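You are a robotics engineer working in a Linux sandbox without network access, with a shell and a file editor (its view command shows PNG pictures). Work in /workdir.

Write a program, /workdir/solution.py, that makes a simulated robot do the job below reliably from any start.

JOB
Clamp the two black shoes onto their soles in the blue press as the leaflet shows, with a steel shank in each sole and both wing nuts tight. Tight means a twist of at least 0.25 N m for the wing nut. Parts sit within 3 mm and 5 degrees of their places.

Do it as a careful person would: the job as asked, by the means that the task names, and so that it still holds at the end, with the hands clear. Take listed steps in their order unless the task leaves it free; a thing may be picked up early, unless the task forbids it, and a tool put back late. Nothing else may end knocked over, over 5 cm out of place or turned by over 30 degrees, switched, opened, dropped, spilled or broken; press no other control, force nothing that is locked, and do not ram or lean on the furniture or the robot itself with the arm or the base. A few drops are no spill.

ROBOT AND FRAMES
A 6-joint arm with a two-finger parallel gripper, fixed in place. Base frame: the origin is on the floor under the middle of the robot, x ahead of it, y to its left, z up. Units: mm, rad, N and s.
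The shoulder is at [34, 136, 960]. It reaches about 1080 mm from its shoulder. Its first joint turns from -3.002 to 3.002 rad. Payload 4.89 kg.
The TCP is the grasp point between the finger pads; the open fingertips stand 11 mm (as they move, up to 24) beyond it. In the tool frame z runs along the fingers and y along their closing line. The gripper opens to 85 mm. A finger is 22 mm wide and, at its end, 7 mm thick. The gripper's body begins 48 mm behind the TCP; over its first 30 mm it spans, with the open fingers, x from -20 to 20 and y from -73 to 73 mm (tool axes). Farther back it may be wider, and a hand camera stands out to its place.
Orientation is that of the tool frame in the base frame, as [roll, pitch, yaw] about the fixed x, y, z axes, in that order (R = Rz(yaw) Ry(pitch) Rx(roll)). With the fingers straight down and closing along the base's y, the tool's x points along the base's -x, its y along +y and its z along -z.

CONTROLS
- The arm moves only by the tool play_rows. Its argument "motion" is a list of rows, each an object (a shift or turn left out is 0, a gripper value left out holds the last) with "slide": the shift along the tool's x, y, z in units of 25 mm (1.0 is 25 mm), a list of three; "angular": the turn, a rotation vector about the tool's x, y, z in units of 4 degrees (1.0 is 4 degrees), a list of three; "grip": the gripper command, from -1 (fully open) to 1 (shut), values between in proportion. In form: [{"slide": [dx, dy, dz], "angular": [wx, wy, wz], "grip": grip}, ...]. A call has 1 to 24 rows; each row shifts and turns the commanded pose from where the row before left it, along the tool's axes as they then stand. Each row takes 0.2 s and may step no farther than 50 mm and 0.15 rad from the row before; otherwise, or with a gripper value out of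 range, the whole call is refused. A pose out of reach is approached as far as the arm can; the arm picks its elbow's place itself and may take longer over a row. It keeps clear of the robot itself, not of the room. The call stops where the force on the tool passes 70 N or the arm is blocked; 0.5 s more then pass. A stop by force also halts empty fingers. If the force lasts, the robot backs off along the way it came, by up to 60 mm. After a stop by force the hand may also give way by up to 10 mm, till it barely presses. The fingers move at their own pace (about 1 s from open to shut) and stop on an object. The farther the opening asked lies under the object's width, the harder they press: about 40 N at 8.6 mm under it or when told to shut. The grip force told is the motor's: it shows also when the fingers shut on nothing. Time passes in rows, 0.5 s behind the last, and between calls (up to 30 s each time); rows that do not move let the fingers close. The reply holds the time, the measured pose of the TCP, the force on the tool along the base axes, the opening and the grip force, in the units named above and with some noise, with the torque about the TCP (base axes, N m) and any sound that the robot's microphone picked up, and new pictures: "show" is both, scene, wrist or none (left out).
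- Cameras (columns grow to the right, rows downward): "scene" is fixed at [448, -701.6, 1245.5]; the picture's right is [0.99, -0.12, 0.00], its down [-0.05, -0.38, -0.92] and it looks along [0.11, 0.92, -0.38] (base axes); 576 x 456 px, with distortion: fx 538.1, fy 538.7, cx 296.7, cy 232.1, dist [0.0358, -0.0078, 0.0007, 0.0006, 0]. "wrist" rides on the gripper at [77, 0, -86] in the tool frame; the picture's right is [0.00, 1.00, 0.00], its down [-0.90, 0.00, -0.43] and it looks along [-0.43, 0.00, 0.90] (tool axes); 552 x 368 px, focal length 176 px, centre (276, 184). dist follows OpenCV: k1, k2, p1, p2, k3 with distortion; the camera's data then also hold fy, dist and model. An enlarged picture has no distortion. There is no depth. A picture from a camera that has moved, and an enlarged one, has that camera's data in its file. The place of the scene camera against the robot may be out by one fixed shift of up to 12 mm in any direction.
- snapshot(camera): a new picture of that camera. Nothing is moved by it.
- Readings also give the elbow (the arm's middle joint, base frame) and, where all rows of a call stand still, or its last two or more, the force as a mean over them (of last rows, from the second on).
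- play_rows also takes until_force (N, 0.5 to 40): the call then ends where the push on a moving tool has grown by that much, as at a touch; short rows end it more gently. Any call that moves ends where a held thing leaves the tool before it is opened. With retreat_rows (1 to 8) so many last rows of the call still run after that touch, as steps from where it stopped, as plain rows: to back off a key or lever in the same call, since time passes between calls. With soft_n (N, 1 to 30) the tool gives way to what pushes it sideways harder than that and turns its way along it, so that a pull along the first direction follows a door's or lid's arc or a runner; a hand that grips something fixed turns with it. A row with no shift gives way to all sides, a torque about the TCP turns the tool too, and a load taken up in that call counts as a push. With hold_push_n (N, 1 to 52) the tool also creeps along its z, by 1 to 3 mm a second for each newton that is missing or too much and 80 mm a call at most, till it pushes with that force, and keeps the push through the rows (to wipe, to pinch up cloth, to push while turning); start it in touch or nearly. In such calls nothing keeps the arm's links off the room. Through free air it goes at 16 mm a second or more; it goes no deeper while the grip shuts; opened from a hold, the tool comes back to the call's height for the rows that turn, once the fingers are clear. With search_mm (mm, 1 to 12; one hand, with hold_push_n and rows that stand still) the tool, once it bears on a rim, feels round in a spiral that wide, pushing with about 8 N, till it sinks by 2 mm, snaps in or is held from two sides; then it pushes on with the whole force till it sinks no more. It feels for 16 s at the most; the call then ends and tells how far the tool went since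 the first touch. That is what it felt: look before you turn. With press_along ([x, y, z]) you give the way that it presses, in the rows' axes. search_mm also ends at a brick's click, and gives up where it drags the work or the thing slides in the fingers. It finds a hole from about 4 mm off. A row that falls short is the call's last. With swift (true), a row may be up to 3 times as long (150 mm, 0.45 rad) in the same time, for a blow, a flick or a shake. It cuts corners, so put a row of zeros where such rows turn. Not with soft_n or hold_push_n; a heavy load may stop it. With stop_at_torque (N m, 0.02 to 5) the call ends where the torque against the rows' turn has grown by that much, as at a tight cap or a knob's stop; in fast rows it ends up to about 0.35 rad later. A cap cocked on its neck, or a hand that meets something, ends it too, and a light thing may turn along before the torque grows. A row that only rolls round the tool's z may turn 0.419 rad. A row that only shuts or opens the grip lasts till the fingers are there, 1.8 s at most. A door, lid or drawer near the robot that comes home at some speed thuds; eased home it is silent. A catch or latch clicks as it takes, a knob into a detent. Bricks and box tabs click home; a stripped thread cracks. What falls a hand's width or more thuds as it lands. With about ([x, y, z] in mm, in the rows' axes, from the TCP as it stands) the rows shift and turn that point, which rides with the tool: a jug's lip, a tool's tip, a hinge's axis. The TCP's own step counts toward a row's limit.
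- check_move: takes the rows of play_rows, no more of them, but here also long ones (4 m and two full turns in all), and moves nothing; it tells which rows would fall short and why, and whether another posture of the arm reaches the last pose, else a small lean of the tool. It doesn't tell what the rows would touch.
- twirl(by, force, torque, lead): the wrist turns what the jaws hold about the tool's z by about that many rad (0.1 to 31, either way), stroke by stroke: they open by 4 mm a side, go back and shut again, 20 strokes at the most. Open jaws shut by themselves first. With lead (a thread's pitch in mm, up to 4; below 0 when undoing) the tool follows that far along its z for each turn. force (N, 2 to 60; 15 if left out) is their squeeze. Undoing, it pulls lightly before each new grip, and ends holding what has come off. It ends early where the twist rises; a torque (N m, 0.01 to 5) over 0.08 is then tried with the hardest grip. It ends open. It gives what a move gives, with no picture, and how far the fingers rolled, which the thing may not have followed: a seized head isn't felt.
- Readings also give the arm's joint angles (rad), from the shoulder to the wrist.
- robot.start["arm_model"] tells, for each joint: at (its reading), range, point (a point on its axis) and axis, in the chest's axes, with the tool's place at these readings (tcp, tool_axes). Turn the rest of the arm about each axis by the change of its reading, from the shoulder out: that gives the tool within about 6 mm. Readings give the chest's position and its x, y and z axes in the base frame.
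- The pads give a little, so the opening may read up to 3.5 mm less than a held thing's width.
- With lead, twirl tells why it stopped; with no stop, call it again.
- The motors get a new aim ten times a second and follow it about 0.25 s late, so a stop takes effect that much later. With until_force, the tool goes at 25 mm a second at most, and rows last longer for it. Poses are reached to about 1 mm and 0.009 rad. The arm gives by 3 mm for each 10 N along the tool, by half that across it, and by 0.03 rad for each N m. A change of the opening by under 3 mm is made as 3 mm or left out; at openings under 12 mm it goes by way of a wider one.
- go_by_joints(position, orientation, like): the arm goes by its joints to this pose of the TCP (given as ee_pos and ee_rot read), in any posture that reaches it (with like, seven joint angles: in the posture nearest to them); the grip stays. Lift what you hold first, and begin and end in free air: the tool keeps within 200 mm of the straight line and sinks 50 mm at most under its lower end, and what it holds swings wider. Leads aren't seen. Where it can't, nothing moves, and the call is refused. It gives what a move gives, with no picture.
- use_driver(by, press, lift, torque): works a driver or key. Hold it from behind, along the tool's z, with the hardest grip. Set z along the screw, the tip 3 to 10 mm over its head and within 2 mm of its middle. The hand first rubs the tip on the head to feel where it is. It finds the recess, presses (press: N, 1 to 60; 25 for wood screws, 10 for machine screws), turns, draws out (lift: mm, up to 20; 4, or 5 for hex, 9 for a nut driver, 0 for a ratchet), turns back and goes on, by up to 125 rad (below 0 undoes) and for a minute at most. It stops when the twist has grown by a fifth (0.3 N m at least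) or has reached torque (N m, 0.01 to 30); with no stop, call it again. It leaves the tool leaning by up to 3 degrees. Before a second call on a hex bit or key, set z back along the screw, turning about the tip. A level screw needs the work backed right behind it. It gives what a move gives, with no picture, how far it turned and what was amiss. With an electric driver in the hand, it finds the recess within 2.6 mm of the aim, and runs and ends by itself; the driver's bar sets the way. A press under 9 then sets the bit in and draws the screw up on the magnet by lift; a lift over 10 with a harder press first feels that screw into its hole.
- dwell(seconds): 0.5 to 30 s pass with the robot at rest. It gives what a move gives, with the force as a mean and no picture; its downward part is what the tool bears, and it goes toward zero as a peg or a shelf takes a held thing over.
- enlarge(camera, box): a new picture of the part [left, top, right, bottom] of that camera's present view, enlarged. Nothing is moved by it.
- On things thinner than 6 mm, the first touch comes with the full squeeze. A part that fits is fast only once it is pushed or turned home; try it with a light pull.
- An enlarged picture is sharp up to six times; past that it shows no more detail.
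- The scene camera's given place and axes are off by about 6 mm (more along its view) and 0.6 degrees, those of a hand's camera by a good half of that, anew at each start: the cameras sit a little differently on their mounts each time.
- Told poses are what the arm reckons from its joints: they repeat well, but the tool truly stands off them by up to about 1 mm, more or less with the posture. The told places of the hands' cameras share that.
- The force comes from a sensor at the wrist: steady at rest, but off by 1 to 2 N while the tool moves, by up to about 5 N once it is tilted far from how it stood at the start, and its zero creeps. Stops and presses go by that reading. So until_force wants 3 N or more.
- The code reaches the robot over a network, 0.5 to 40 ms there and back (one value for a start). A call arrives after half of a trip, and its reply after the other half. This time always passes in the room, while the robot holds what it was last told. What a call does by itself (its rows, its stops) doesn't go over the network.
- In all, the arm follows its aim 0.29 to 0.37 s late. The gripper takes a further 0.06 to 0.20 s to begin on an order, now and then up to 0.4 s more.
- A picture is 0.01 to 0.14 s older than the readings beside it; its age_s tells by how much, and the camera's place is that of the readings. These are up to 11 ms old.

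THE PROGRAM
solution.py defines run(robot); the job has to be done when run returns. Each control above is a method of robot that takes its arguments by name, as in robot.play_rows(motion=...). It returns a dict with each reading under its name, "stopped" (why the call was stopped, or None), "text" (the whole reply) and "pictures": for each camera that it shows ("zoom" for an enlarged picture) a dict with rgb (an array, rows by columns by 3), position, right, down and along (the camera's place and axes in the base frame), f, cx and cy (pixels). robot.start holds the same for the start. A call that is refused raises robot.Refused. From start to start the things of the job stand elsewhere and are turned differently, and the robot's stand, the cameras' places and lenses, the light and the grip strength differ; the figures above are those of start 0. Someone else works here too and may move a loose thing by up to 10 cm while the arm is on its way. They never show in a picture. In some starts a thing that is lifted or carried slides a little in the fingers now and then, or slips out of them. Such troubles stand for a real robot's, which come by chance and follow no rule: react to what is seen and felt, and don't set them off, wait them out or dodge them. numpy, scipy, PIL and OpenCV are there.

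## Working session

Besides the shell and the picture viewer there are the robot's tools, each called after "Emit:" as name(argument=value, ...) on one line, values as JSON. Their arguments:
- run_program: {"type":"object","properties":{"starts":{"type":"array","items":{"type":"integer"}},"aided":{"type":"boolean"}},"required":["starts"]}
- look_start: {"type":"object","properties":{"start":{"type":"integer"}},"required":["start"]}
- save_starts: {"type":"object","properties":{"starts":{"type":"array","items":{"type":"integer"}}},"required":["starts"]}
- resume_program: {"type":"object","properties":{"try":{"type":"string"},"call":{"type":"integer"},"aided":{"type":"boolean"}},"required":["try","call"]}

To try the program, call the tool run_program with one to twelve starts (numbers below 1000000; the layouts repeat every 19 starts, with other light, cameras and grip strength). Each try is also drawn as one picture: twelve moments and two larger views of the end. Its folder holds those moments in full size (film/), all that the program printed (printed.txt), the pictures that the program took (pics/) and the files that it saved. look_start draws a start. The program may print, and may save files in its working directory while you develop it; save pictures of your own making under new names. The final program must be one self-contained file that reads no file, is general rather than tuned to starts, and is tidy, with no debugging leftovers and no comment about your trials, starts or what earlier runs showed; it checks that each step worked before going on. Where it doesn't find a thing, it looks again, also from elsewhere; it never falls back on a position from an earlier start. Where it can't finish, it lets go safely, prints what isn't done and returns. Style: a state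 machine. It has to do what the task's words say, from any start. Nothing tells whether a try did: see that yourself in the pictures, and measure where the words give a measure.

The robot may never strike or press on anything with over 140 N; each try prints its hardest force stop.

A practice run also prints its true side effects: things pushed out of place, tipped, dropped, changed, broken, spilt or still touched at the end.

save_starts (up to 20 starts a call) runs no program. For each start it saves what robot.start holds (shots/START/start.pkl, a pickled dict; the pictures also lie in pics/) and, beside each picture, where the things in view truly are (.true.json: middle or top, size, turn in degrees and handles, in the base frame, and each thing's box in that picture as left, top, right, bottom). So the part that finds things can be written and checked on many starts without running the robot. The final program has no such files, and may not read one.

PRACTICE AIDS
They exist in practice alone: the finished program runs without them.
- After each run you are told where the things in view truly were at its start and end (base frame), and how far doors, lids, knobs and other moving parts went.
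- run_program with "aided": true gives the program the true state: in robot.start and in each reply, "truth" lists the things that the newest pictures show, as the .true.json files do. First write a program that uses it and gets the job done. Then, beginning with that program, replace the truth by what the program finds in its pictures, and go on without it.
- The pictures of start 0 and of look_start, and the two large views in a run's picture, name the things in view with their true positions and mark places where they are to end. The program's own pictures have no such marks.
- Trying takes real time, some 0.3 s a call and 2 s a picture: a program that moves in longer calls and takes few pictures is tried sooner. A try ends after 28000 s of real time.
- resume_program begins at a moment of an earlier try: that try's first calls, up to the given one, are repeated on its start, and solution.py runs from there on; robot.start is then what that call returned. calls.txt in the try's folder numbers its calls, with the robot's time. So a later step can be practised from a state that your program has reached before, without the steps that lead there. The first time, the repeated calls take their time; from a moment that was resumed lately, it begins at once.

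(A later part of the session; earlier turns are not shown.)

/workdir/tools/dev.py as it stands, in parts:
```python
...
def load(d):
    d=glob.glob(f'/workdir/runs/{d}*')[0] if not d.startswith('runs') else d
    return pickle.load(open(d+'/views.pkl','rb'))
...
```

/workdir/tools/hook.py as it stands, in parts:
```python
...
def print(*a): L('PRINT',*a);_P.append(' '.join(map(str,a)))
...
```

Emit:
run_program(starts=[404,405,406,407,408,409], aided=false)

```text
start 404: the program ran to its end; ended at 1609 s after 929 calls; force stops 0; side effects: none; picture: runs/050_start404/film.png
truly, at the start (base frame, mm): left gum cup sole middle [341.0, 758.0, 746.0], turned 45.0 degrees; left black shoe without sole middle [266.0, 833.0, 777.0], turned 45.0 degrees; press saddle middle [231.0, 950.0, 758.0], turned 5.0 degrees; steel shank middle [130.0, 736.0, 759.0], turned -45.0 degrees; press washer middle [190.0, 677.0, 759.0], turned -45.0 degrees; right gum cup sole middle [705.0, 394.0, 746.0], turned 45.0 degrees; right black shoe without sole middle [796.0, 331.0, 777.0], turned 46.0 degrees; press saddle middle [855.0, 223.0, 752.0], turned 34.0 degrees; steel shank middle [594.0, 243.0, 759.0], turned -44.0 degrees; press washer middle [654.0, 184.0, 759.0], turned -44.0 degrees; press beam middle [345.0, 642.0, 749.0], turned 46.0 degrees; wing nut middle [97.0, 885.0, 751.0], turned -152.0 degrees; wing nut middle [651.0, 454.0, 751.0], turned 98.0 degrees; right hardware board middle [641.0, 197.0, 752.0], turned -44.0 degrees; heel end flap of the upper middle [844.0, 82.0, 804.0], turned to -0.0 degrees (shut 110.0, open 0.0); near heel flap of the upper middle [853.0, 28.0, 806.0], turned to -0.0 degrees (shut 110.0, open 0.0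)
truly, at the end (base frame, mm): left gum cup sole middle [443.0, 565.0, 768.0], turned 45.0 degrees; left black shoe without sole middle [444.0, 564.0, 806.0], turned 45.0 degrees; press saddle middle [442.0, 563.0, 828.0], turned 45.0 degrees; right gum cup sole middle [512.0, 496.0, 768.0], turned 45.0 degrees; right black shoe without sole middle [512.0, 496.0, 806.0], turned 46.0 degrees; press saddle middle [512.0, 494.0, 828.0], turned 45.0 degrees; press washer middle [545.0, 435.0, 878.0], turned 36.0 degrees; press beam middle [464.0, 516.0, 868.0], turned -45.0 degrees; wing nut middle [546.0, 435.0, 891.0], turned 129.0 degrees; wing nut middle [381.0, 599.0, 891.0], turned 128.0 degrees; leaflet middle [638.0, 691.0, 873.0], turned -45.0 degrees; right hardware board middle [641.0, 197.0, 752.0], turned -44.0 degrees; right saddle rest middle [817.0, 236.0, 766.0], turned 45.0 degrees
truly, parts that move: heel end flap of the upper turns from 110 (shut) to 0 (open) degrees: -0 at the start, -0 to -0 on the way, -0 at the end; near heel flap of the upper turns from 110 (shut) to 0 (open) degrees: -0 at the start, -0 to -0 on the way, -0 at the end; far heel flap of the upper turns from 110 (shut) to 0 (open) degrees: -0 at the start, -0 to -0 on the way, -0 at the end
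FETCH: the sole is not where it should be
PLACE: the washer has slipped out of the fingers
FETCH: the fingers missed the washer
the right wing nut bears 0.60 N m
the left wing nut bears 0.59 N m
the right wing nut bears 0.55 N m
Done.

start 405: the program ran to its end; ended at 1513 s after 830 calls; force stops 0; side effects: none; picture: runs/050_start405/film.png
truly, at the start (base frame, mm): left gum cup sole middle [199.0, 617.0, 746.0], turned 45.0 degrees; left black shoe without sole middle [129.0, 691.0, 777.0], turned 48.0 degrees; press saddle middle [10.0, 761.0, 757.0], turned -137.0 degrees; steel shank middle [-11.0, 595.0, 759.0], turned -45.0 degrees; press washer middle [48.0, 536.0, 759.0], turned -45.0 degrees; right gum cup sole middle [563.0, 253.0, 746.0], turned 45.0 degrees; right black shoe without sole middle [644.0, 188.0, 777.0], turned 44.0 degrees; press saddle middle [738.0, 121.0, 752.0], turned 77.0 degrees; steel shank middle [424.0, 134.0, 759.0], turned -45.0 degrees; press washer middle [483.0, 74.0, 759.0], turned -45.0 degrees; press beam middle [203.0, 505.0, 749.0], turned 46.0 degrees; wing nut middle [59.0, 454.0, 751.0], turned 129.0 degrees; wing nut middle [605.0, -23.0, 751.0], turned -20.0 degrees; heel end flap of the upper middle [703.0, -59.0, 804.0], turned to -0.0 degrees (shut 110.0, open 0.0); right hardware board middle [470.0, 87.0, 752.0], turned -45.0 degrees; near heel flap of the upper middle [712.0, -113.0, 806.0], turned to -0.0 degrees (shut 110.0, open 0.0)
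truly, at the end (base frame, mm): left gum cup sole middle [302.0, 423.0, 768.0], turned 45.0 degrees; left black shoe without sole middle [302.0, 423.0, 806.0], turned 45.0 degrees; press saddle middle [301.0, 422.0, 828.0], turned 45.0 degrees; press washer middle [239.0, 457.0, 878.0], turned -70.0 degrees; right gum cup sole middle [371.0, 355.0, 768.0], turned 45.0 degrees; right black shoe without sole middle [371.0, 355.0, 806.0], turned 45.0 degrees; press saddle middle [370.0, 353.0, 828.0], turned 45.0 degrees; press washer middle [404.0, 293.0, 878.0], turned -15.0 degrees; press beam middle [322.0, 375.0, 868.0], turned 135.0 degrees; wing nut middle [240.0, 457.0, 891.0], turned -49.0 degrees; wing nut middle [404.0, 293.0, 891.0], turned 129.0 degrees; leaflet middle [497.0, 550.0, 873.0], turned -45.0 degrees; right hardware board middle [470.0, 87.0, 752.0], turned -45.0 degrees; right saddle rest middle [676.0, 95.0, 766.0], turned 45.0 degrees
truly, parts that move: heel end flap of the upper turns from 110 (shut) to 0 (open) degrees: -0 at the start, -0 to -0 on the way, -0 at the end; near heel flap of the upper turns from 110 (shut) to 0 (open) degrees: -0 at the start, -0 to -0 on the way, -0 at the end; far heel flap of the upper turns from 110 (shut) to 0 (open) degrees: -0 at the start, -0 to -0 on the way, -0 at the end
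the right wing nut bears 0.57 N m
the left wing nut bears 0.57 N m
the right wing nut bears 0.71 N m
Done.

start 406: the program ran to its end; ended at 1468 s after 833 calls; force stops 0; side effects: none; picture: runs/050_start406/film.png
truly, at the start (base frame, mm): left gum cup sole middle [412.0, 687.0, 746.0], turned 45.0 degrees; left black shoe without sole middle [337.0, 762.0, 777.0], turned 45.0 degrees; press saddle middle [294.0, 863.0, 757.0], turned -141.0 degrees; steel shank middle [170.0, 699.0, 759.0], turned -44.0 degrees; press washer middle [231.0, 640.0, 759.0], turned -44.0 degrees; right gum cup sole middle [785.0, 326.0, 746.0], turned 45.0 degrees; right black shoe without sole middle [868.0, 256.0, 777.0], turned 45.0 degrees; press saddle middle [967.0, 216.0, 752.0], turned 44.0 degrees; steel shank middle [693.0, 172.0, 759.0], turned -48.0 degrees; press washer middle [750.0, 110.0, 759.0], turned -48.0 degrees; press beam middle [420.0, 580.0, 749.0], turned 45.0 degrees; wing nut middle [733.0, 382.0, 751.0], turned 132.0 degrees; leaflet middle [709.0, 620.0, 873.0], turned -45.0 degrees
truly, at the end (base frame, mm): left gum cup sole middle [514.0, 495.0, 768.0], turned 45.0 degrees; left black shoe without sole middle [514.0, 494.0, 806.0], turned 45.0 degrees; press saddle middle [512.0, 494.0, 828.0], turned 45.0 degrees; press washer middle [452.0, 528.0, 878.0], turned -63.0 degrees; right gum cup sole middle [583.0, 425.0, 768.0], turned 45.0 degrees; right black shoe without sole middle [584.0, 426.0, 806.0], turned 45.0 degrees; press saddle middle [583.0, 424.0, 828.0], turned 45.0 degrees; press washer middle [616.0, 363.0, 878.0], turned -20.0 degrees; press beam middle [535.0, 446.0, 868.0], turned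 -45.0 degrees; wing nut middle [616.0, 364.0, 891.0], turned 129.0 degrees; wing nut middle [452.0, 528.0, 891.0], turned -52.0 degrees; leaflet middle [709.0, 620.0, 873.0], turned -45.0 degrees; right hardware board middle [738.0, 123.0, 752.0], turned -48.0 degrees; right saddle rest middle [888.0, 166.0, 766.0], turned 45.0 degrees
truly, parts that move: heel end flap of the upper turns from 110 (shut) to 0 (open) degrees: -0 at the start, -0 to -0 on the way, -0 at the end; far heel flap of the upper turns from 110 (shut) to 0 (open) degrees: -0 at the start, -0 to -0 on the way, -0 at the end; near heel flap of the upper turns from 110 (shut) to 0 (open) degrees: -0 at the start, -0 to -0 on the way, -0 at the end
the right wing nut bears 0.51 N m
the left wing nut bears 0.70 N m
the right wing nut bears 0.61 N m
Done.

start 407: the program ran to its end; ended at 1400 s after 817 calls; force stops 0; side effects: none; picture: runs/050_start407/film.png
truly, at the start (base frame, mm): left gum cup sole middle [374.0, 593.0, 746.0], turned 45.0 degrees; left black shoe without sole middle [292.0, 653.0, 777.0], turned 45.0 degrees; press saddle middle [311.0, 827.0, 752.0], turned 24.0 degrees; steel shank middle [156.0, 560.0, 759.0], turned -48.0 degrees; press washer middle [212.0, 497.0, 759.0], turned -48.0 degrees; right gum cup sole middle [740.0, 217.0, 746.0], turned 45.0 degrees; right black shoe without sole middle [822.0, 143.0, 777.0], turned 44.0 degrees; press saddle middle [969.0, 82.0, 752.0], turned -134.0 degrees; steel shank middle [625.0, 100.0, 759.0], turned -45.0 degrees; press washer middle [685.0, 41.0, 759.0], turned -45.0 degrees; press beam middle [378.0, 475.0, 749.0], turned 46.0 degrees; wing nut middle [361.0, 568.0, 757.0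], turned 3.0 degrees; wing nut middle [601.0, 205.0, 751.0], turned -17.0 degrees; right hardware board middle [672.0, 53.0, 752.0], turned -45.0 degrees
truly, at the end (base frame, mm): left gum cup sole middle [479.0, 388.0, 768.0], turned 45.0 degrees; left black shoe without sole middle [478.0, 389.0, 806.0], turned 45.0 degrees; press saddle middle [477.0, 388.0, 828.0], turned 45.0 degrees; press washer middle [416.0, 421.0, 878.0], turned -81.0 degrees; right gum cup sole middle [549.0, 320.0, 768.0], turned 45.0 degrees; right black shoe without sole middle [548.0, 321.0, 806.0], turned 45.0 degrees; press saddle middle [548.0, 319.0, 828.0], turned 45.0 degrees; press washer middle [580.0, 258.0, 878.0], turned -13.0 degrees; press beam middle [500.0, 339.0, 868.0], turned -45.0 degrees; wing nut middle [417.0, 422.0, 891.0], turned 129.0 degrees; wing nut middle [581.0, 258.0, 891.0], turned -54.0 degrees; leaflet middle [673.0, 514.0, 873.0], turned -45.0 degrees; right hardware board middle [672.0, 53.0, 752.0], turned -45.0 degrees; right saddle rest middle [852.0, 60.0, 766.0], turned 45.0 degrees
truly, parts that move: heel end flap of the upper turns from 110 (shut) to 0 (open) degrees: -0 at the start, -0 to -0 on the way, -0 at the end; far heel flap of the upper turns from 110 (shut) to 0 (open) degrees: -0 at the start, -0 to -0 on the way, -0 at the end
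the right wing nut bears 0.59 N m
the left wing nut bears 0.67 N m
the right wing nut bears 0.62 N m
Done.

start 408: the program ran to its end; ended at 1705 s after 941 calls; force stops 0; side effects: none; picture: runs/050_start408/film.png
truly, at the start (base frame, mm): left gum cup sole middle [643.0, 350.0, 746.0], turned 2.0 degrees; left black shoe without sole middle [627.0, 451.0, 777.0], turned 0.0 degrees; press saddle middle [677.0, 564.0, 757.0], turned -16.0 degrees; steel shank middle [459.0, 495.0, 759.0], turned -92.0 degrees; press washer middle [456.0, 411.0, 759.0], turned -92.0 degrees; right gum cup sole middle [627.0, -170.0, 746.0], turned 0.0 degrees; right black shoe without sole middle [627.0, -276.0, 777.0], turned 0.0 degrees; press saddle middle [568.0, -417.0, 759.0], turned -111.0 degrees; steel shank middle [454.0, -174.0, 759.0], turned -92.0 degrees; press washer middle [451.0, -258.0, 759.0], turned -92.0 degrees; press beam middle [555.0, 265.0, 749.0], turned 0.0 degrees; wing nut middle [421.0, 55.0, 751.0], turned -90.0 degrees; wing nut middle [700.0, -166.0, 757.0], turned 70.0 degrees; leaflet middle [790.0, 88.0, 873.0], turned -90.0 degrees
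truly, at the end (base frame, mm): left gum cup sole middle [562.0, 137.0, 768.0], turned -1.0 degrees; left black shoe without sole middle [563.0, 137.0, 806.0], turned 0.0 degrees; press saddle middle [561.0, 138.0, 828.0], turned 0.0 degrees; press washer middle [544.0, 204.0, 878.0], turned -115.0 degrees; right gum cup sole middle [563.0, 39.0, 768.0], turned 0.0 degrees; right black shoe without sole middle [563.0, 39.0, 806.0], turned 1.0 degrees; press saddle middle [561.0, 38.0, 828.0], turned 0.0 degrees; press washer middle [542.0, -28.0, 878.0], turned -63.0 degrees; press beam middle [543.0, 87.0, 868.0], turned 90.0 degrees; wing nut middle [543.0, -28.0, 891.0], turned 85.0 degrees; wing nut middle [543.0, 204.0, 891.0], turned -97.0 degrees; leaflet middle [790.0, 88.0, 873.0], turned -90.0 degrees; right hardware board middle [452.0, -240.0, 752.0], turned -92.0 degrees; right saddle rest middle [597.0, -363.0, 766.0], turned -1.0 degrees
truly, parts that move: heel end flap of the upper turns from 110 (shut) to 0 (open) degrees: -0 at the start, -0 to -0 on the way, -0 at the end; far heel flap of the upper turns from 110 (shut) to 0 (open) degrees: -0 at the start, -0 to -0 on the way, -0 at the end
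FETCH: the fingers missed the shank
PLACE: the shoe has slipped out of the fingers
FETCH: something is in the way to the wing nut
the right wing nut bears 0.60 N m
the left wing nut bears 0.55 N m
the right wing nut bears 0.59 N m
Done.

start 409: the program ran to its end; ended at 735 s after 452 calls; force stops 0; side effects: none; picture: runs/050_start409/film.png
truly, at the start (base frame, mm): left gum cup sole middle [341.0, 687.0, 746.0], turned 45.0 degrees; left black shoe without sole middle [264.0, 764.0, 777.0], turned 48.0 degrees; press saddle middle [160.0, 846.0, 752.0], turned -143.0 degrees; steel shank middle [130.0, 666.0, 759.0], turned -45.0 degrees; press washer middle [190.0, 606.0, 759.0], turned -45.0 degrees; right gum cup sole middle [705.0, 323.0, 746.0], turned 45.0 degrees; right black shoe without sole middle [793.0, 262.0, 777.0], turned 45.0 degrees; press saddle middle [873.0, 182.0, 756.0], turned -31.0 degrees; steel shank middle [583.0, 192.0, 759.0], turned -47.0 degrees; press washer middle [640.0, 130.0, 759.0], turned -47.0 degrees; press beam middle [349.0, 580.0, 749.0], turned 45.0 degrees; wing nut middle [309.0, 664.0, 757.0], turned -18.0 degrees; wing nut middle [538.0, 267.0, 751.0], turned -43.0 degrees; left hardware board middle [177.0, 619.0, 752.0], turned -45.0 degrees
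truly, at the end (base frame, mm): left gum cup sole middle [443.0, 495.0, 768.0], turned 45.0 degrees; left black shoe without sole middle [264.0, 764.0, 777.0], turned 48.0 degrees; press saddle middle [160.0, 846.0, 752.0], turned -143.0 degrees; steel shank middle [419.0, 476.0, 767.0], turned -135.0 degrees; press washer middle [190.0, 606.0, 759.0], turned -45.0 degrees; right gum cup sole middle [512.0, 425.0, 768.0], turned 46.0 degrees; right black shoe without sole middle [793.0, 262.0, 777.0], turned 45.0 degrees; press saddle middle [873.0, 182.0, 756.0], turned -31.0 degrees; steel shank middle [541.0, 247.0, 746.0], turned 12.0 degrees; press washer middle [640.0, 130.0, 759.0], turned -47.0 degrees; press beam middle [349.0, 580.0, 749.0], turned 45.0 degrees; wing nut middle [81.0, 713.0, 751.0], turned -135.0 degrees; wing nut middle [538.0, 267.0, 751.0], turned -43.0 degrees; leaflet middle [638.0, 620.0, 873.0], turned -45.0 degrees; right hardware board middle [628.0, 143.0, 752.0], turned -47.0 degrees; right saddle rest middle [817.0, 166.0, 766.0], turned 45.0 degrees
truly, parts that move: far heel flap of the upper turns from 110 (shut) to 0 (open) degrees: -0 at the start, -0 to -0 on the way, -0 at the end; heel end flap of the upper turns from 110 (shut) to 0 (open) degrees: -0 at the start, -0 to -0 on the way, -0 at the end
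PLACE: the shank has slipped out of the fingers
PLACE: the shank has slipped out of the fingers
Not done: the right shank is not in place; the left shoe is not in place; the right shoe is not in place; the left saddle is not in place; the right saddle is not in place; the beam is not in place; the left washer is not in place; the right washer is not in place; the left wing nut is not in place; the right wing nut is not in place; the left wing nut is not tight; the right wing nut is not tight
```

```bash
cd /workdir; python3 - <<'E'
import glob,json,numpy as np,cv2
T=[];p=np.array([541,247,746.])
F=sorted(glob.glob('runs/050_start409/pics/*zoom.json'));L=[l.split() for l in open('runs/050_start409/calls.txt')];E=[int(l[0]) for l in L if l[3]=='enlarge']
for k,f in list(enumerate(F))[-52:]:
    c=json.load(open(f));l=(p-c['position'])@np.c_[c['right'],c['down'],c['along']];u=l[:2]/l[2]*c['f']+[c['cx'],c['cy']]
    im=cv2.imread(f[:-4]+'png')
    if l[2]>0 and 10<u[0]<542 and 10<u[1]<358:
        r=int(60*c['f']/l[2]);t=cv2.resize(cv2.getRectSubPix(im,(2*r,2*r),tuple(map(float,u))),(200,200),interpolation=cv2.INTER_CUBIC)
        cv2.putText(t,f'k{k} call {E[k]}',(2,12),0,.4,(255,255,255));T.append(t)
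T=(T+[0*T[0]]*12)[:12];cv2.imwrite('v/a.png',np.vstack([np.hstack(T[:6]),np.hstack(T[6:])]));print(len(F))
E
```

```text
135
```

View /workdir/v/a.png

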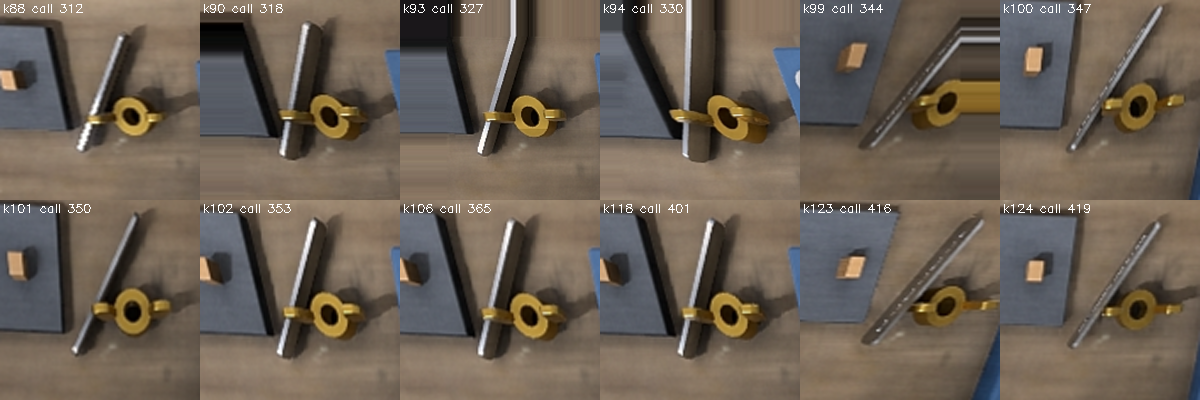

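Emit:
save_starts(starts=[409])

```text
shots/409: start.pkl, pics/000_scene.true.json, pics/000_wrist.true.json
```

```bash
cd /workdir; cp -r src src_050; python3 - <<'E'
import glob,re,collections
take=collections.Counter();slip=collections.Counter();sl=collections.defaultdict(list);n=0;per=collections.Counter()
for d in sorted(glob.glob('runs/0[2-4]*/log.txt')):
    s=open(d).read();r=int(d[5:8])
    if 'CHAOS' in s or r<25: continue
    n+=1
    take.update(re.findall(r'TAKE ([a-z ]+) -?\d',s));f=re.findall(r'RETRY the ([a-z ]+) has slipped',s);slip.update(f);per[len(f)]+=1
    for m in re.finditer(r'SLID ([\d.]+) ([\d.]+) \[([^\]]+)\] ([a-z ]+) v',s):
        v=list(map(float,m[3].split()))
        if float(m[2])>1.2 and float(m[1])>.6: sl[m[4]].append((round(v[0]),round(v[2]),round(v[4])))
print(n,dict(per));print({k:(slip[k],take[k]) for k in take})
for k in sl: print(k,len(sl[k]),sl[k][:22])
E
```

```text
100 {0: 77, 1: 12, 3: 2, 2: 8, 5: 1}
{'sole': (1, 176), 'shank': (9, 251), 'shoe': (7, 159), 'wing nut': (6, 157), 'saddle': (9, 342), 'beam': (3, 48), 'washer': (4, 118)}
sole 34 [(-1, 1, 0), (0, 0, 3), (-1, -1, 0), (-1, 0, 0), (-2, 1, 0), (0, 4, 13), (-1, -1, 0), (-1, 1, 0), (-1, 0, 0), (0, 0, 3), (-1, 2, 9), (0, 1, 5), (-2, 5, -1), (-2, 1, 0), (0, 1, 4), (-1, 1, 3), (-1, 0, 0), (-2, 0, 0), (-1, 0, 0), (-1, 0, 0), (-1, 0, 0), (0, 0, 4)]
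shank 19 [(-1, 1, 3), (-6, 14, 25), (-6, 6, 33), (-4, 2, 39), (-8, 9, 40), (-1, 1, 3), (-1, 1, 3), (0, 1, 3), (0, 0, 3), (0, 2, 0), (0, 1, 2), (-1, 1, 2), (-1, 4, 2), (1, -3, -2), (-1, 0, 2), (-1, 1, 2), (0, 3, -3), (-2, 1, -2), (0, 1, 3)]
saddle 52 [(1, 3, -2), (0, 4, 1), (0, 0, -1), (0, -1, 2), (0, 0, -2), (0, 0, -2), (0, -1, 2), (6, -1, -5), (-1, 2, -3), (1, 1, -2), (-1, -1, 3), (1, 2, -2), (1, 2, -2), (1, -3, 1), (1, 9, -2), (-1, 3, -3), (0, 4, -5), (0, -1, 1), (0, 3, -2), (0, 7, 0), (0, 3, -2), (0, 5, 1)]
wing nut 4 [(1, 1, -2), (0, 2, 0), (-1, 2, 8), (-1, 4, 0)]
shoe 11 [(0, -2, -3), (0, 2, 10), (0, 0, 2), (0, 1, 3), (0, 1, 3), (-5, 0, -1), (-1, 0, 0), (-4, 1, -1), (-4, 1, -1), (2, 3, 3), (-4, 1, -1)]
beam 2 [(1, 2, 4), (0, 2, 1)]
washer 6 [(4, -2, 2), (1, 0, 7), (0, -2, 0), (1, -2, 1), (1, -3, 1), (1, -3, 2)]
```

```bash
cd /workdir && cat src/*.py | cmp - solution.py && echo same && wc -l src/*.py && ls runs | tail -20
```

```text
same
   116 src/a_base.py
   164 src/b_arm.py
   156 src/c_shapes.py
   192 src/d_parts.py
   315 src/e_vision.py
   165 src/f_bench.py
   321 src/g_plan.py
   435 src/h_worker.py
   285 src/i_job.py
  2149 total
043_start309
043_start310
043_start311
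043_start312
044_start309
046_start309
047_start315
047_start316
047_start318
047_start321
047_start327
047_start328
048_start321
049_start318
050_start404
050_start405
050_start406
050_start407
050_start408
050_start409
```

```bash
cd /workdir && export OMP_NUM_THREADS=1 && python3 tools/shk.py '{"404":[464,516,45],"405":[322,375,45],"406":[534.5,446,45],"407":[499.5,339.5,45],"408":[543,87.5,0]}' 050
```

```text
Traceback (most recent call last):
  File "/workdir/tools/shk.py", line 6, in <module>
    s=d.split('start')[1];x,y,yaw=LEAF[s];a=np.radians(yaw)
                                  ~~~~^^^
KeyError: '409'
```

```bash
cd /workdir && export OMP_NUM_THREADS=1 && cat tools/shk.py && sed -i 's/^    s=d.split(.start.)\[1\];x,y,yaw=LEAF\[s\]/    s=d.split("start")[1]\n    if s not in LEAF: continue\n    x,y,yaw=LEAF[s]/' tools/shk.py && python3 tools/shk.py '{"404":[464,516,45],"405":[322,375,45],"406":[534.5,446,45],"407":[499.5,339.5,45],"408":[543,87.5,0]}' 050
```

```text
# shk.py RUNS : for each try, the last two views of each sole's recess before the shoe covers it -> v/shk.png
import sys,glob,json,numpy as np,cv2
rows=[]
LEAF=json.loads(sys.argv[1])
for d in sorted(sum([glob.glob(f'runs/{a}*') for a in sys.argv[2:]],[])):
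    s=d.split('start')[1];x,y,yaw=LEAF[s];a=np.radians(yaw)
    R=np.array([[np.cos(a),-np.sin(a),0],[np.sin(a),np.cos(a),0],[0,0,1]]);o=np.array([x,y,740.])+19.8*R[:,0]
    X,Y=np.meshgrid(np.arange(-55,55,.4),np.arange(20,-20,-.4));row=[]
    for side in(1,-1):
        P=np.dstack([X-30.4,Y+side*53.4,0*X+27.5])@R.T+o;got=[]
        for f in sorted(glob.glob(d+'/pics/*zoom.json'))[:130]:
            c=json.load(open(f));L=(P-c['position'])@np.c_[c['right'],c['down'],c['along']]
            if L[...,2].min()<30: continue
            px=(L[...,:2]/L[...,2:]*c['f']+[c['cx']-.5,c['cy']-.5]).astype(np.float32)
            im=cv2.imread(f[:-4]+'png');h,w=im.shape[:2]
            if np.abs(px[50,137]/[w,h]-.5).max()>.3: continue
            t=cv2.remap(im,px,None,cv2.INTER_CUBIC);b=np.r_[t[12:25,60:200],t[75:88,60:200]].reshape(-1,3).astype(float)
            m=t[42:58,60:215].reshape(-1,3).astype(float)
            if np.mean((b[:,2]>1.9*b[:,0])&(b[:,1]>1.3*b[:,0])&(b[:,2]>1.25*b[:,1])&(b[:,2]>35))>.8 and np.median(m[:,2]/(m[:,0]+1))<1.5:
                cv2.putText(t,f'{s} {"LR"[side<0]} {f.split("/")[-1][:3]}',(2,12),0,.4,(255,255,255));got.append(t)
        row+=([np.zeros(X.shape+(3,),np.uint8)]*2+got)[-2:]
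    rows.append(np.hstack(row))
cv2.imwrite('v/shk.png',np.vstack(rows))
```

```bash
cd /workdir && cat src/a_base.py src/b_arm.py src/c_shapes.py
```

```text
"""Clamps a pair of shoes onto their soles in the sole press.

Lengths are in mm and poses are 4 x 4 matrices. Once the press is found, all poses are
given in the bench frame: its origin lies on the bench top under the middle of the press,
x runs from the heels to the toes, y to the left and z up.
"""
import collections
import contextlib
import copy
import enum
import functools
import itertools
import weakref

import cv2
import numpy as np
from scipy.spatial import ConvexHull
from scipy.spatial.transform import Rotation

EX, EY, EZ = np.eye(3)


class Retry(Exception):
    """A step did not work, and the state of the job has to be looked at again."""


class Dropped(Retry):
    """A thing has fallen, and may have moved others."""


# ---------------------------------------------------------------- poses

def shift(x=0.0, y=0.0, z=0.0):
    pose = np.eye(4)
    pose[:3, 3] = x, y, z
    return pose


def spin(rotvec):
    pose = np.eye(4)
    pose[:3, :3] = cv2.Rodrigues(np.array(rotvec, float))[0]
    return pose


def turn(axis, degrees):
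    return spin(np.radians(degrees) * np.asarray(axis))


def flat(x, y, z=0.0, yaw=0.0):
    return shift(x, y, z) @ turn(EZ, yaw)


def inv(pose):
    back = np.eye(4)
    back[:3, :3] = pose[:3, :3].T
    back[:3, 3] = -pose[:3, 3] @ pose[:3, :3]
    return back


def apply(pose, points):
    return np.asarray(points, float) @ pose[:3, :3].T + pose[:3, 3]


def rotvec_of(matrix):
    return Rotation.from_matrix(matrix[:3, :3]).as_rotvec()


def nudged(pose, delta):
    """The pose shifted by delta[:3] and turned about its own origin by delta[3:]."""
    moved = spin(delta[3:]) @ pose
    moved[:3, 3] = pose[:3, 3] + delta[:3]
    return moved


def difference(start, goal):
    """The delta for which nudged(start, delta) is the goal."""
    return np.r_[goal[:3, 3] - start[:3, 3], rotvec_of(goal[:3, :3] @ start[:3, :3].T)]


def apart(a, b):
    """Distance in mm and angle in degrees between two poses."""
    delta = difference(a, b)
    return np.linalg.norm(delta[:3]), np.degrees(np.linalg.norm(delta[3:]))


def yaw_of(pose):
    return np.degrees(np.arctan2(pose[1, 0], pose[0, 0]))


def tilt_of(pose):
    return np.degrees(np.arccos(np.clip(pose[2, 2], -1, 1)))


def heading_of(tool):
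    """The yaw of a hand with its fingers down, as hand() takes it."""
    return np.degrees(np.arctan2(-tool[0, 1], tool[1, 1]))


def wrap(degrees, period=360.0):
    return (degrees + period / 2) % period - period / 2


def unit(vectors):
    vectors = np.asarray(vectors, float)
    return vectors / np.maximum(np.linalg.norm(vectors, axis=-1, keepdims=True), 1e-9)


def pointing(start, end):
    """A pose at the start whose z points to the end."""
    return shift(*start) @ turn(unit(unit(end - start) + EZ), 180)


def hand(x, y, z, yaw=0.0, pitch=0.0, roll=0.0):
    """A tool pose with the fingers down. At yaw 0 they close along y and the camera is on
    the -x side; pitch leans the hand toward its camera, and roll toward its -y finger."""
    return flat(x, y, z, yaw) @ turn(EX, roll) @ turn(EY, 180 - pitch)


# ---------------------------------------------------------------- the arm

FULL_OPENING = 85.0


def fingertip(opening):
    """How far the fingertips stand beyond the TCP at this opening."""
    return np.sqrt(57.5 ** 2 - (opening / 2 - 5.6) ** 2) - 33.0


class Kinematics:
    """The arm's chain, from robot.start["arm_model"], in the base frame."""

    SPARE = np.array([0.1, 0.1, 0.25, 0.1, 0.1, 0.1])

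    def __init__(self, start):
        model = start["arm_model"]
        chest = shift(*start["chest position"])
        chest[:3, :3] = np.array(start["chest axes"]).T
        self.zero = np.array(model["at"])
        self.limits = np.array(model["range"])
        self.joints = np.flatnonzero(self.limits[:, 1] > self.limits[:, 0])
        self.points = apply(chest, model["point"])
        self.axes = unit(np.array(model["axis"]) @ chest[:3, :3].T)
        tool = shift(*model["tcp"])
        tool[:3, :3] = Rotation.from_matrix(np.array(model["tool_axes"]).T).as_matrix()
        self.tool = chest @ tool

    def forward(self, angles):
        """The tool's pose, and a point on each joint's axis with that axis."""
        chain, points, axes = np.eye(4), [], []
        for j in self.joints:
            points.append(apply(chain, self.points[j]))
            axes.append(chain[:3, :3] @ self.axes[j])
            link = spin(self.axes[j] * (angles[j] - self.zero[j]))
            link[:3, 3] = self.points[j] - link[:3, :3] @ self.points[j]
            chain = chain @ link
        return chain @ self.tool, np.array(points), np.array(axes)

    def solve(self, goal):
        """Joint angles that reach the goal with room to spare, the elbow up, or None."""
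        angles = self.zero.copy()
        there, here = (pose[:3, 3] - self.points[0] for pose in (goal, self.tool))
        angles[0] += np.arctan2(np.cross(here, there)[2], here[:2] @ there[:2])
        angles[-1] += np.radians(yaw_of(inv(self.forward(angles)[0]) @ goal))
        for _ in range(14):
            tool, points, axes = self.forward(angles)
            error = difference(tool, goal) * [1, 1, 1, 300, 300, 300]
            if np.linalg.norm(error) < 1:
                angles[-1] = wrap(angles[-1], 2 * np.pi)
                low, high = self.limits[self.joints].T
                moving = angles[self.joints]
                inside = np.all((moving > low + self.SPARE) & (moving < high - self.SPARE))
                wrist_bent = np.linalg.norm(np.cross(axes[3], axes[5])) > 0.45
                return angles if inside and wrist_bent else None
            jacobian = np.c_[np.cross(axes, tool[:3, 3] - points), 300 * axes].T
            step = np.linalg.solve(jacobian.T @ jacobian + 25 * np.eye(6), jacobian.T @ error)
            angles[self.joints] += step * min(1.0, 0.5 / np.abs(step).max())
        return None


class Arm:
    """Moves the tool to poses in the bench frame and keeps the newest readings.

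    Rows add to the arm's aim, about which the measured pose scatters, so the aim is
    followed with a Kalman filter."""

    SCATTER = np.diag(np.r_[[0.35] * 3, [0.003] * 3] ** 2)

    def __init__(self, robot):
        self.robot = robot
        self.kinematics = Kinematics(robot.start)
        self.frame = np.eye(4)
        self.reading = robot.start
        self.aim, self.doubt = self.pose, self.SCATTER

    @property
    def pose(self):
        told = shift(*self.reading["ee_pos"])
        told[:3, :3] = Rotation.from_euler("xyz", self.reading["ee_rot"]).as_matrix()
        return inv(self.frame) @ told

    @property
    def angles(self):
        return np.array(self.reading["joint angles"])

    @property
    def opening(self):
        return self.reading["width"]

    @property
    def torque(self):
        return np.array(self.reading["torque"]) @ self.frame[:3, :3]

    def reach(self, pose):
        """The last joint's angle and the hand's and wrist's bodies at a pose, or None if it is out of reach."""
        angles = self.kinematics.solve(self.frame @ pose)
        if angles is None:
            return None
        elbow, first, second = apply(inv(self.frame), self.kinematics.forward(angles)[1][2:5])
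        third = apply(pose, EZ * apply(inv(pose), second))
        links = [pointing(first, elbow), pointing(first, second), pointing(second, third)]
        return angles[-1], [(PALM, pose), *((LINK, link) for link in links)]

    def set_frame(self, frame):
        self.frame, self.aim = frame, inv(frame) @ self.frame @ self.aim

    def play(self, rows, aim, **options):
        """Plays rows that lead to the aim. Returns why the arm stopped early, or None."""
        self.reading = self.robot.play_rows(motion=rows, **options)
        stopped = self.reading["stopped"]
        distance, angle = apart(aim, self.pose)
        if stopped or "hold_push_n" in options or distance > 8 or angle > 2:
            self.aim, self.doubt = self.pose, 9 * self.SCATTER
            return stopped or (None if "hold_push_n" in options else "fell short")
        lever = np.eye(6)
        lever[:3, 3:] = np.cross(aim[:3, 3] - self.aim[:3, 3], np.eye(3))
        doubt = lever @ self.doubt @ lever.T + 0.02 * self.SCATTER
        if max(apart(aim, self.aim)) > 2:
            gain = doubt @ np.linalg.inv(doubt + self.SCATTER)
            aim, doubt = nudged(aim, gain @ difference(aim, self.pose)), doubt - gain @ doubt
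        self.aim, self.doubt = aim, doubt + self.SCATTER * (distance > 1.8)
        return None

    def move(self, *poses, step=45.0, turn_step=0.14, opening=None, **options):
        """Straight moves through the poses. Returns why the arm stopped early, or None."""
        stations = list(subdivide(self.aim, poses, step, turn_step))
        for first in range(0, len(stations), 24):
            batch = stations[first:first + 24]
            rows = rows_through(self.aim, batch)
            if opening is not None:
                rows[0]["grip"] = grip_value(opening)
            stopped = self.play(rows, batch[-1], **options)
            if stopped:
                return stopped
        return None

    def grip(self, opening):
        self.play([{"grip": grip_value(opening)}, {}, {}], self.aim)

    def rest(self):
        self.play([{}, {}, {}], self.aim)


def rows_through(here, poses):
    steps = [inv(a) @ b for a, b in zip([here, *poses], poses)]
    return [{"slide": np.round(step[:3, 3] / 25, 6).tolist(),
             "angular": np.round(np.degrees(rotvec_of(step)) / 4, 6).tolist()} for step in steps]


def grip_value(opening):
    return float(np.clip(1 - 2 * opening / FULL_OPENING, -1, 1))


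def subdivide(here, poses, step, turn_step):
    for goal in poses:
        delta = difference(here, goal)
        count = int(max(1, np.ceil(np.linalg.norm(delta[:3]) / step),
                        np.ceil(np.linalg.norm(delta[3:]) / min(turn_step, 0.5))))
        for k in range(1, count + 1):
            yield nudged(here, delta * k / count)
        here = goal


# ---------------------------------------------------------------- shapes

def circle(radius, x=0.0, y=0.0, corners=24):
    angles = (np.arange(corners) + 0.5) * 2 * np.pi / corners
    return np.c_[np.cos(angles), np.sin(angles)] * radius / np.cos(np.pi / corners) + [x, y]


def rectangle(x0, x1, y0, y1):
    return np.array([[x0, y0], [x1, y0], [x1, y1], [x0, y1]], float)


def inset(outline, depth):
    """An anticlockwise outline moved inward."""
    tangents = unit(unit(np.roll(outline, -1, axis=0) - outline) + unit(outline - np.roll(outline, 1, axis=0)))
    return outline + depth * tangents[:, ::-1] * [-1, 1]


def along(a, b, spacing):
    count = max(1, int(round(np.linalg.norm(b - a) / spacing)))
    return a + (b - a) * ((np.arange(count) + 0.5) / count)[:, None]


class Shape:
    """A thing's edges, as points with a tangent and the normals of the two faces that meet
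    there, the convex solids that fill it, as sets of planes, and its colours."""

    def __init__(self, spacing, hiding=True):
        self.spacing, self.hiding = spacing, hiding
        self.edges = np.zeros((0, 4, 3))
        self.creased = np.zeros(0, bool)
        self.solids = []
        self.tints, self.skin = (), np.zeros((0, 3))

    @property
    def points(self):
        return self.edges[:, 0]

    def bounds(self):
        return np.array([self.points.min(axis=0), self.points.max(axis=0)])

    def ball(self):
        middle = self.bounds.mean(axis=0)
        return middle, np.linalg.norm(self.points - middle, axis=1).max()

    def painted(self, skin, *tints):
        """Sets the thing's colours, and points at which they show."""
        self.skin, self.tints = np.array(skin, float), tints
        return self

    def edge(self, a, b, face, other_face, creased=True, pose=np.eye(4)):
        points = apply(pose, along(a, b, self.spacing))
        vectors = unit([b - a, face, other_face]) @ pose[:3, :3].T
        rows = np.concatenate([points[:, None], np.tile(vectors, (len(points), 1, 1))], axis=1)
        self.edges = np.concatenate([self.edges, rows])
        self.creased = np.r_[self.creased, [creased] * len(points)]

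    def ring(self, outline, z, face=EZ, wall=1.0, pose=np.eye(4)):
        """A closed edge, anticlockwise; with wall=0 it shows only from the side of its face."""
        corners = np.c_[outline, np.broadcast_to(z, len(outline))]
        for a, b in zip(corners, np.roll(corners, -1, axis=0)):
            side = wall * unit(np.cross(b - a, EZ)) + (1 - wall) * face
            self.edge(a, b, face, side, pose=pose)
        return self

    def fill(self, outline, z0, z1, pose=np.eye(4)):
        corners = np.c_[outline, np.zeros(len(outline))]
        normals = np.r_[unit(np.cross(np.roll(corners, -1, axis=0) - corners, EZ)), [EZ, -EZ]]
        anchors = apply(pose, np.r_[corners, [EZ * z1, EZ * z0]])
        normals = normals @ pose[:3, :3].T
        self.solids.append(np.c_[normals, -np.sum(normals * anchors, axis=1)])
        return self

    def prism(self, outline, z0, z1, pose=np.eye(4)):
        self.ring(outline, z1, EZ, pose=pose).ring(outline, z0, -EZ, pose=pose)
        corners = np.c_[outline, np.zeros(len(outline))]
        walls = unit(np.cross(np.roll(corners, -1, axis=0) - corners, EZ))
        if z1 - z0 > 1.5 * self.spacing:
            for corner, wall, previous in zip(corners, walls, np.roll(walls, 1, axis=0)):
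                self.edge(corner + EZ * z0, corner + EZ * z1, wall, previous, wall @ previous < 0.5, pose)
        return self.fill(outline, z0, z1, pose)

    def box(self, x0, x1, y0, y1, z0, z1):
        return self.prism(rectangle(x0, x1, y0, y1), z0, z1)

    def loft(self, sections):
        """A smooth skin over a row of arches."""
        faces = unit(np.cross(sections[1:, :-1] - sections[:-1, 1:], sections[:-1, :-1] - sections[1:, 1:]))
        faces = np.pad(faces, ((1, 1), (1, 1), (0, 0)))
        faces[0], faces[-1], faces[:, 0], faces[:, -1] = -EX, EX, -EZ, -EZ
        for i, j in np.ndindex(sections.shape[:2]):
            if i + 1 < len(sections):
                self.edge(sections[i, j], sections[i + 1, j], faces[i + 1, j], faces[i + 1, j + 1], False)
            if j + 1 < sections.shape[1]:
                self.edge(sections[i, j], sections[i, j + 1], faces[i, j + 1], faces[i + 1, j + 1], False)
        for arch, face in ((sections[0], -EX), (sections[-1], EX)):
            self.edge(arch[0], arch[-1], face, -EZ, False)
        for pair in zip(sections[:, ::2], sections[1:, ::2]):
            self.solids.append(ConvexHull(np.concatenate(pair)).equations + [0, 0, 0, 1])
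        return self

    def colourless(self):
        return copy.copy(self).painted(self.skin)

    def narrowed(self, share):
        """The shape with its edges squeezed along y."""
        narrow = copy.copy(self)
        narrow.edges = self.edges * [1, share, 1]
        return narrow

    def distance(self, points):
        """A lower bound of the points' distance from the solids; negative inside."""
        nearest = np.full(len(points), np.inf)
        for planes in self.solids:
            nearest = np.minimum(nearest, (points @ planes[:, :3].T + planes[:, 3]).max(axis=1))
        return nearest

    def hides(self, eye, points, margin=-0.3):
        """Which of the points the solids, grown by the margin, hide from the eye."""
        hidden = np.zeros(len(points), bool)
        for planes in self.solids:
            outside = planes[:, :3] @ eye + planes[:, 3] - margin
            slope = (points - eye) @ planes[:, :3].T + 1e-9
            crossing = -outside / slope
            enter = np.where(slope < 0, crossing, 0).max(axis=1)
            leave = np.where(slope > 0, crossing, 1).min(axis=1)
            hidden |= np.maximum(enter, 0) < np.minimum(leave, 1)
        return hidden

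    def seen_from(self, eye):
        """The edges that show from the eye, and which of them are outlines."""
        facing = np.einsum("nij,nj->ni", self.edges[:, 2:], eye - self.points) > 0
        outline = facing[:, 0] != facing[:, 1]
        shown = np.flatnonzero(outline | (facing[:, 0] & self.creased))
        shown = shown[~self.hides(eye, self.points[shown])]
        return self.edges[shown], outline[shown]


def clearance(bodies, obstacles, enough):
    """The least gap between two lists of (shape, pose), up to enough."""
    least = enough
    for (body, body_pose), (obstacle, obstacle_pose) in itertools.product(bodies, obstacles):
        relative = inv(obstacle_pose) @ body_pose
        span = np.linalg.norm(apply(relative, body.ball[0]) - obstacle.ball[0])
        if span > body.ball[1] + obstacle.ball[1] + least:
            continue
        for solid, points in ((obstacle, apply(relative, body.points)),
                              (body, apply(inv(relative), obstacle.points))):
            near = np.all((points > solid.bounds[0] - enough) & (points < solid.bounds[1] + enough), axis=1)
            if near.any():
                least = min(least, solid.distance(points[near]).min())
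    return least
```

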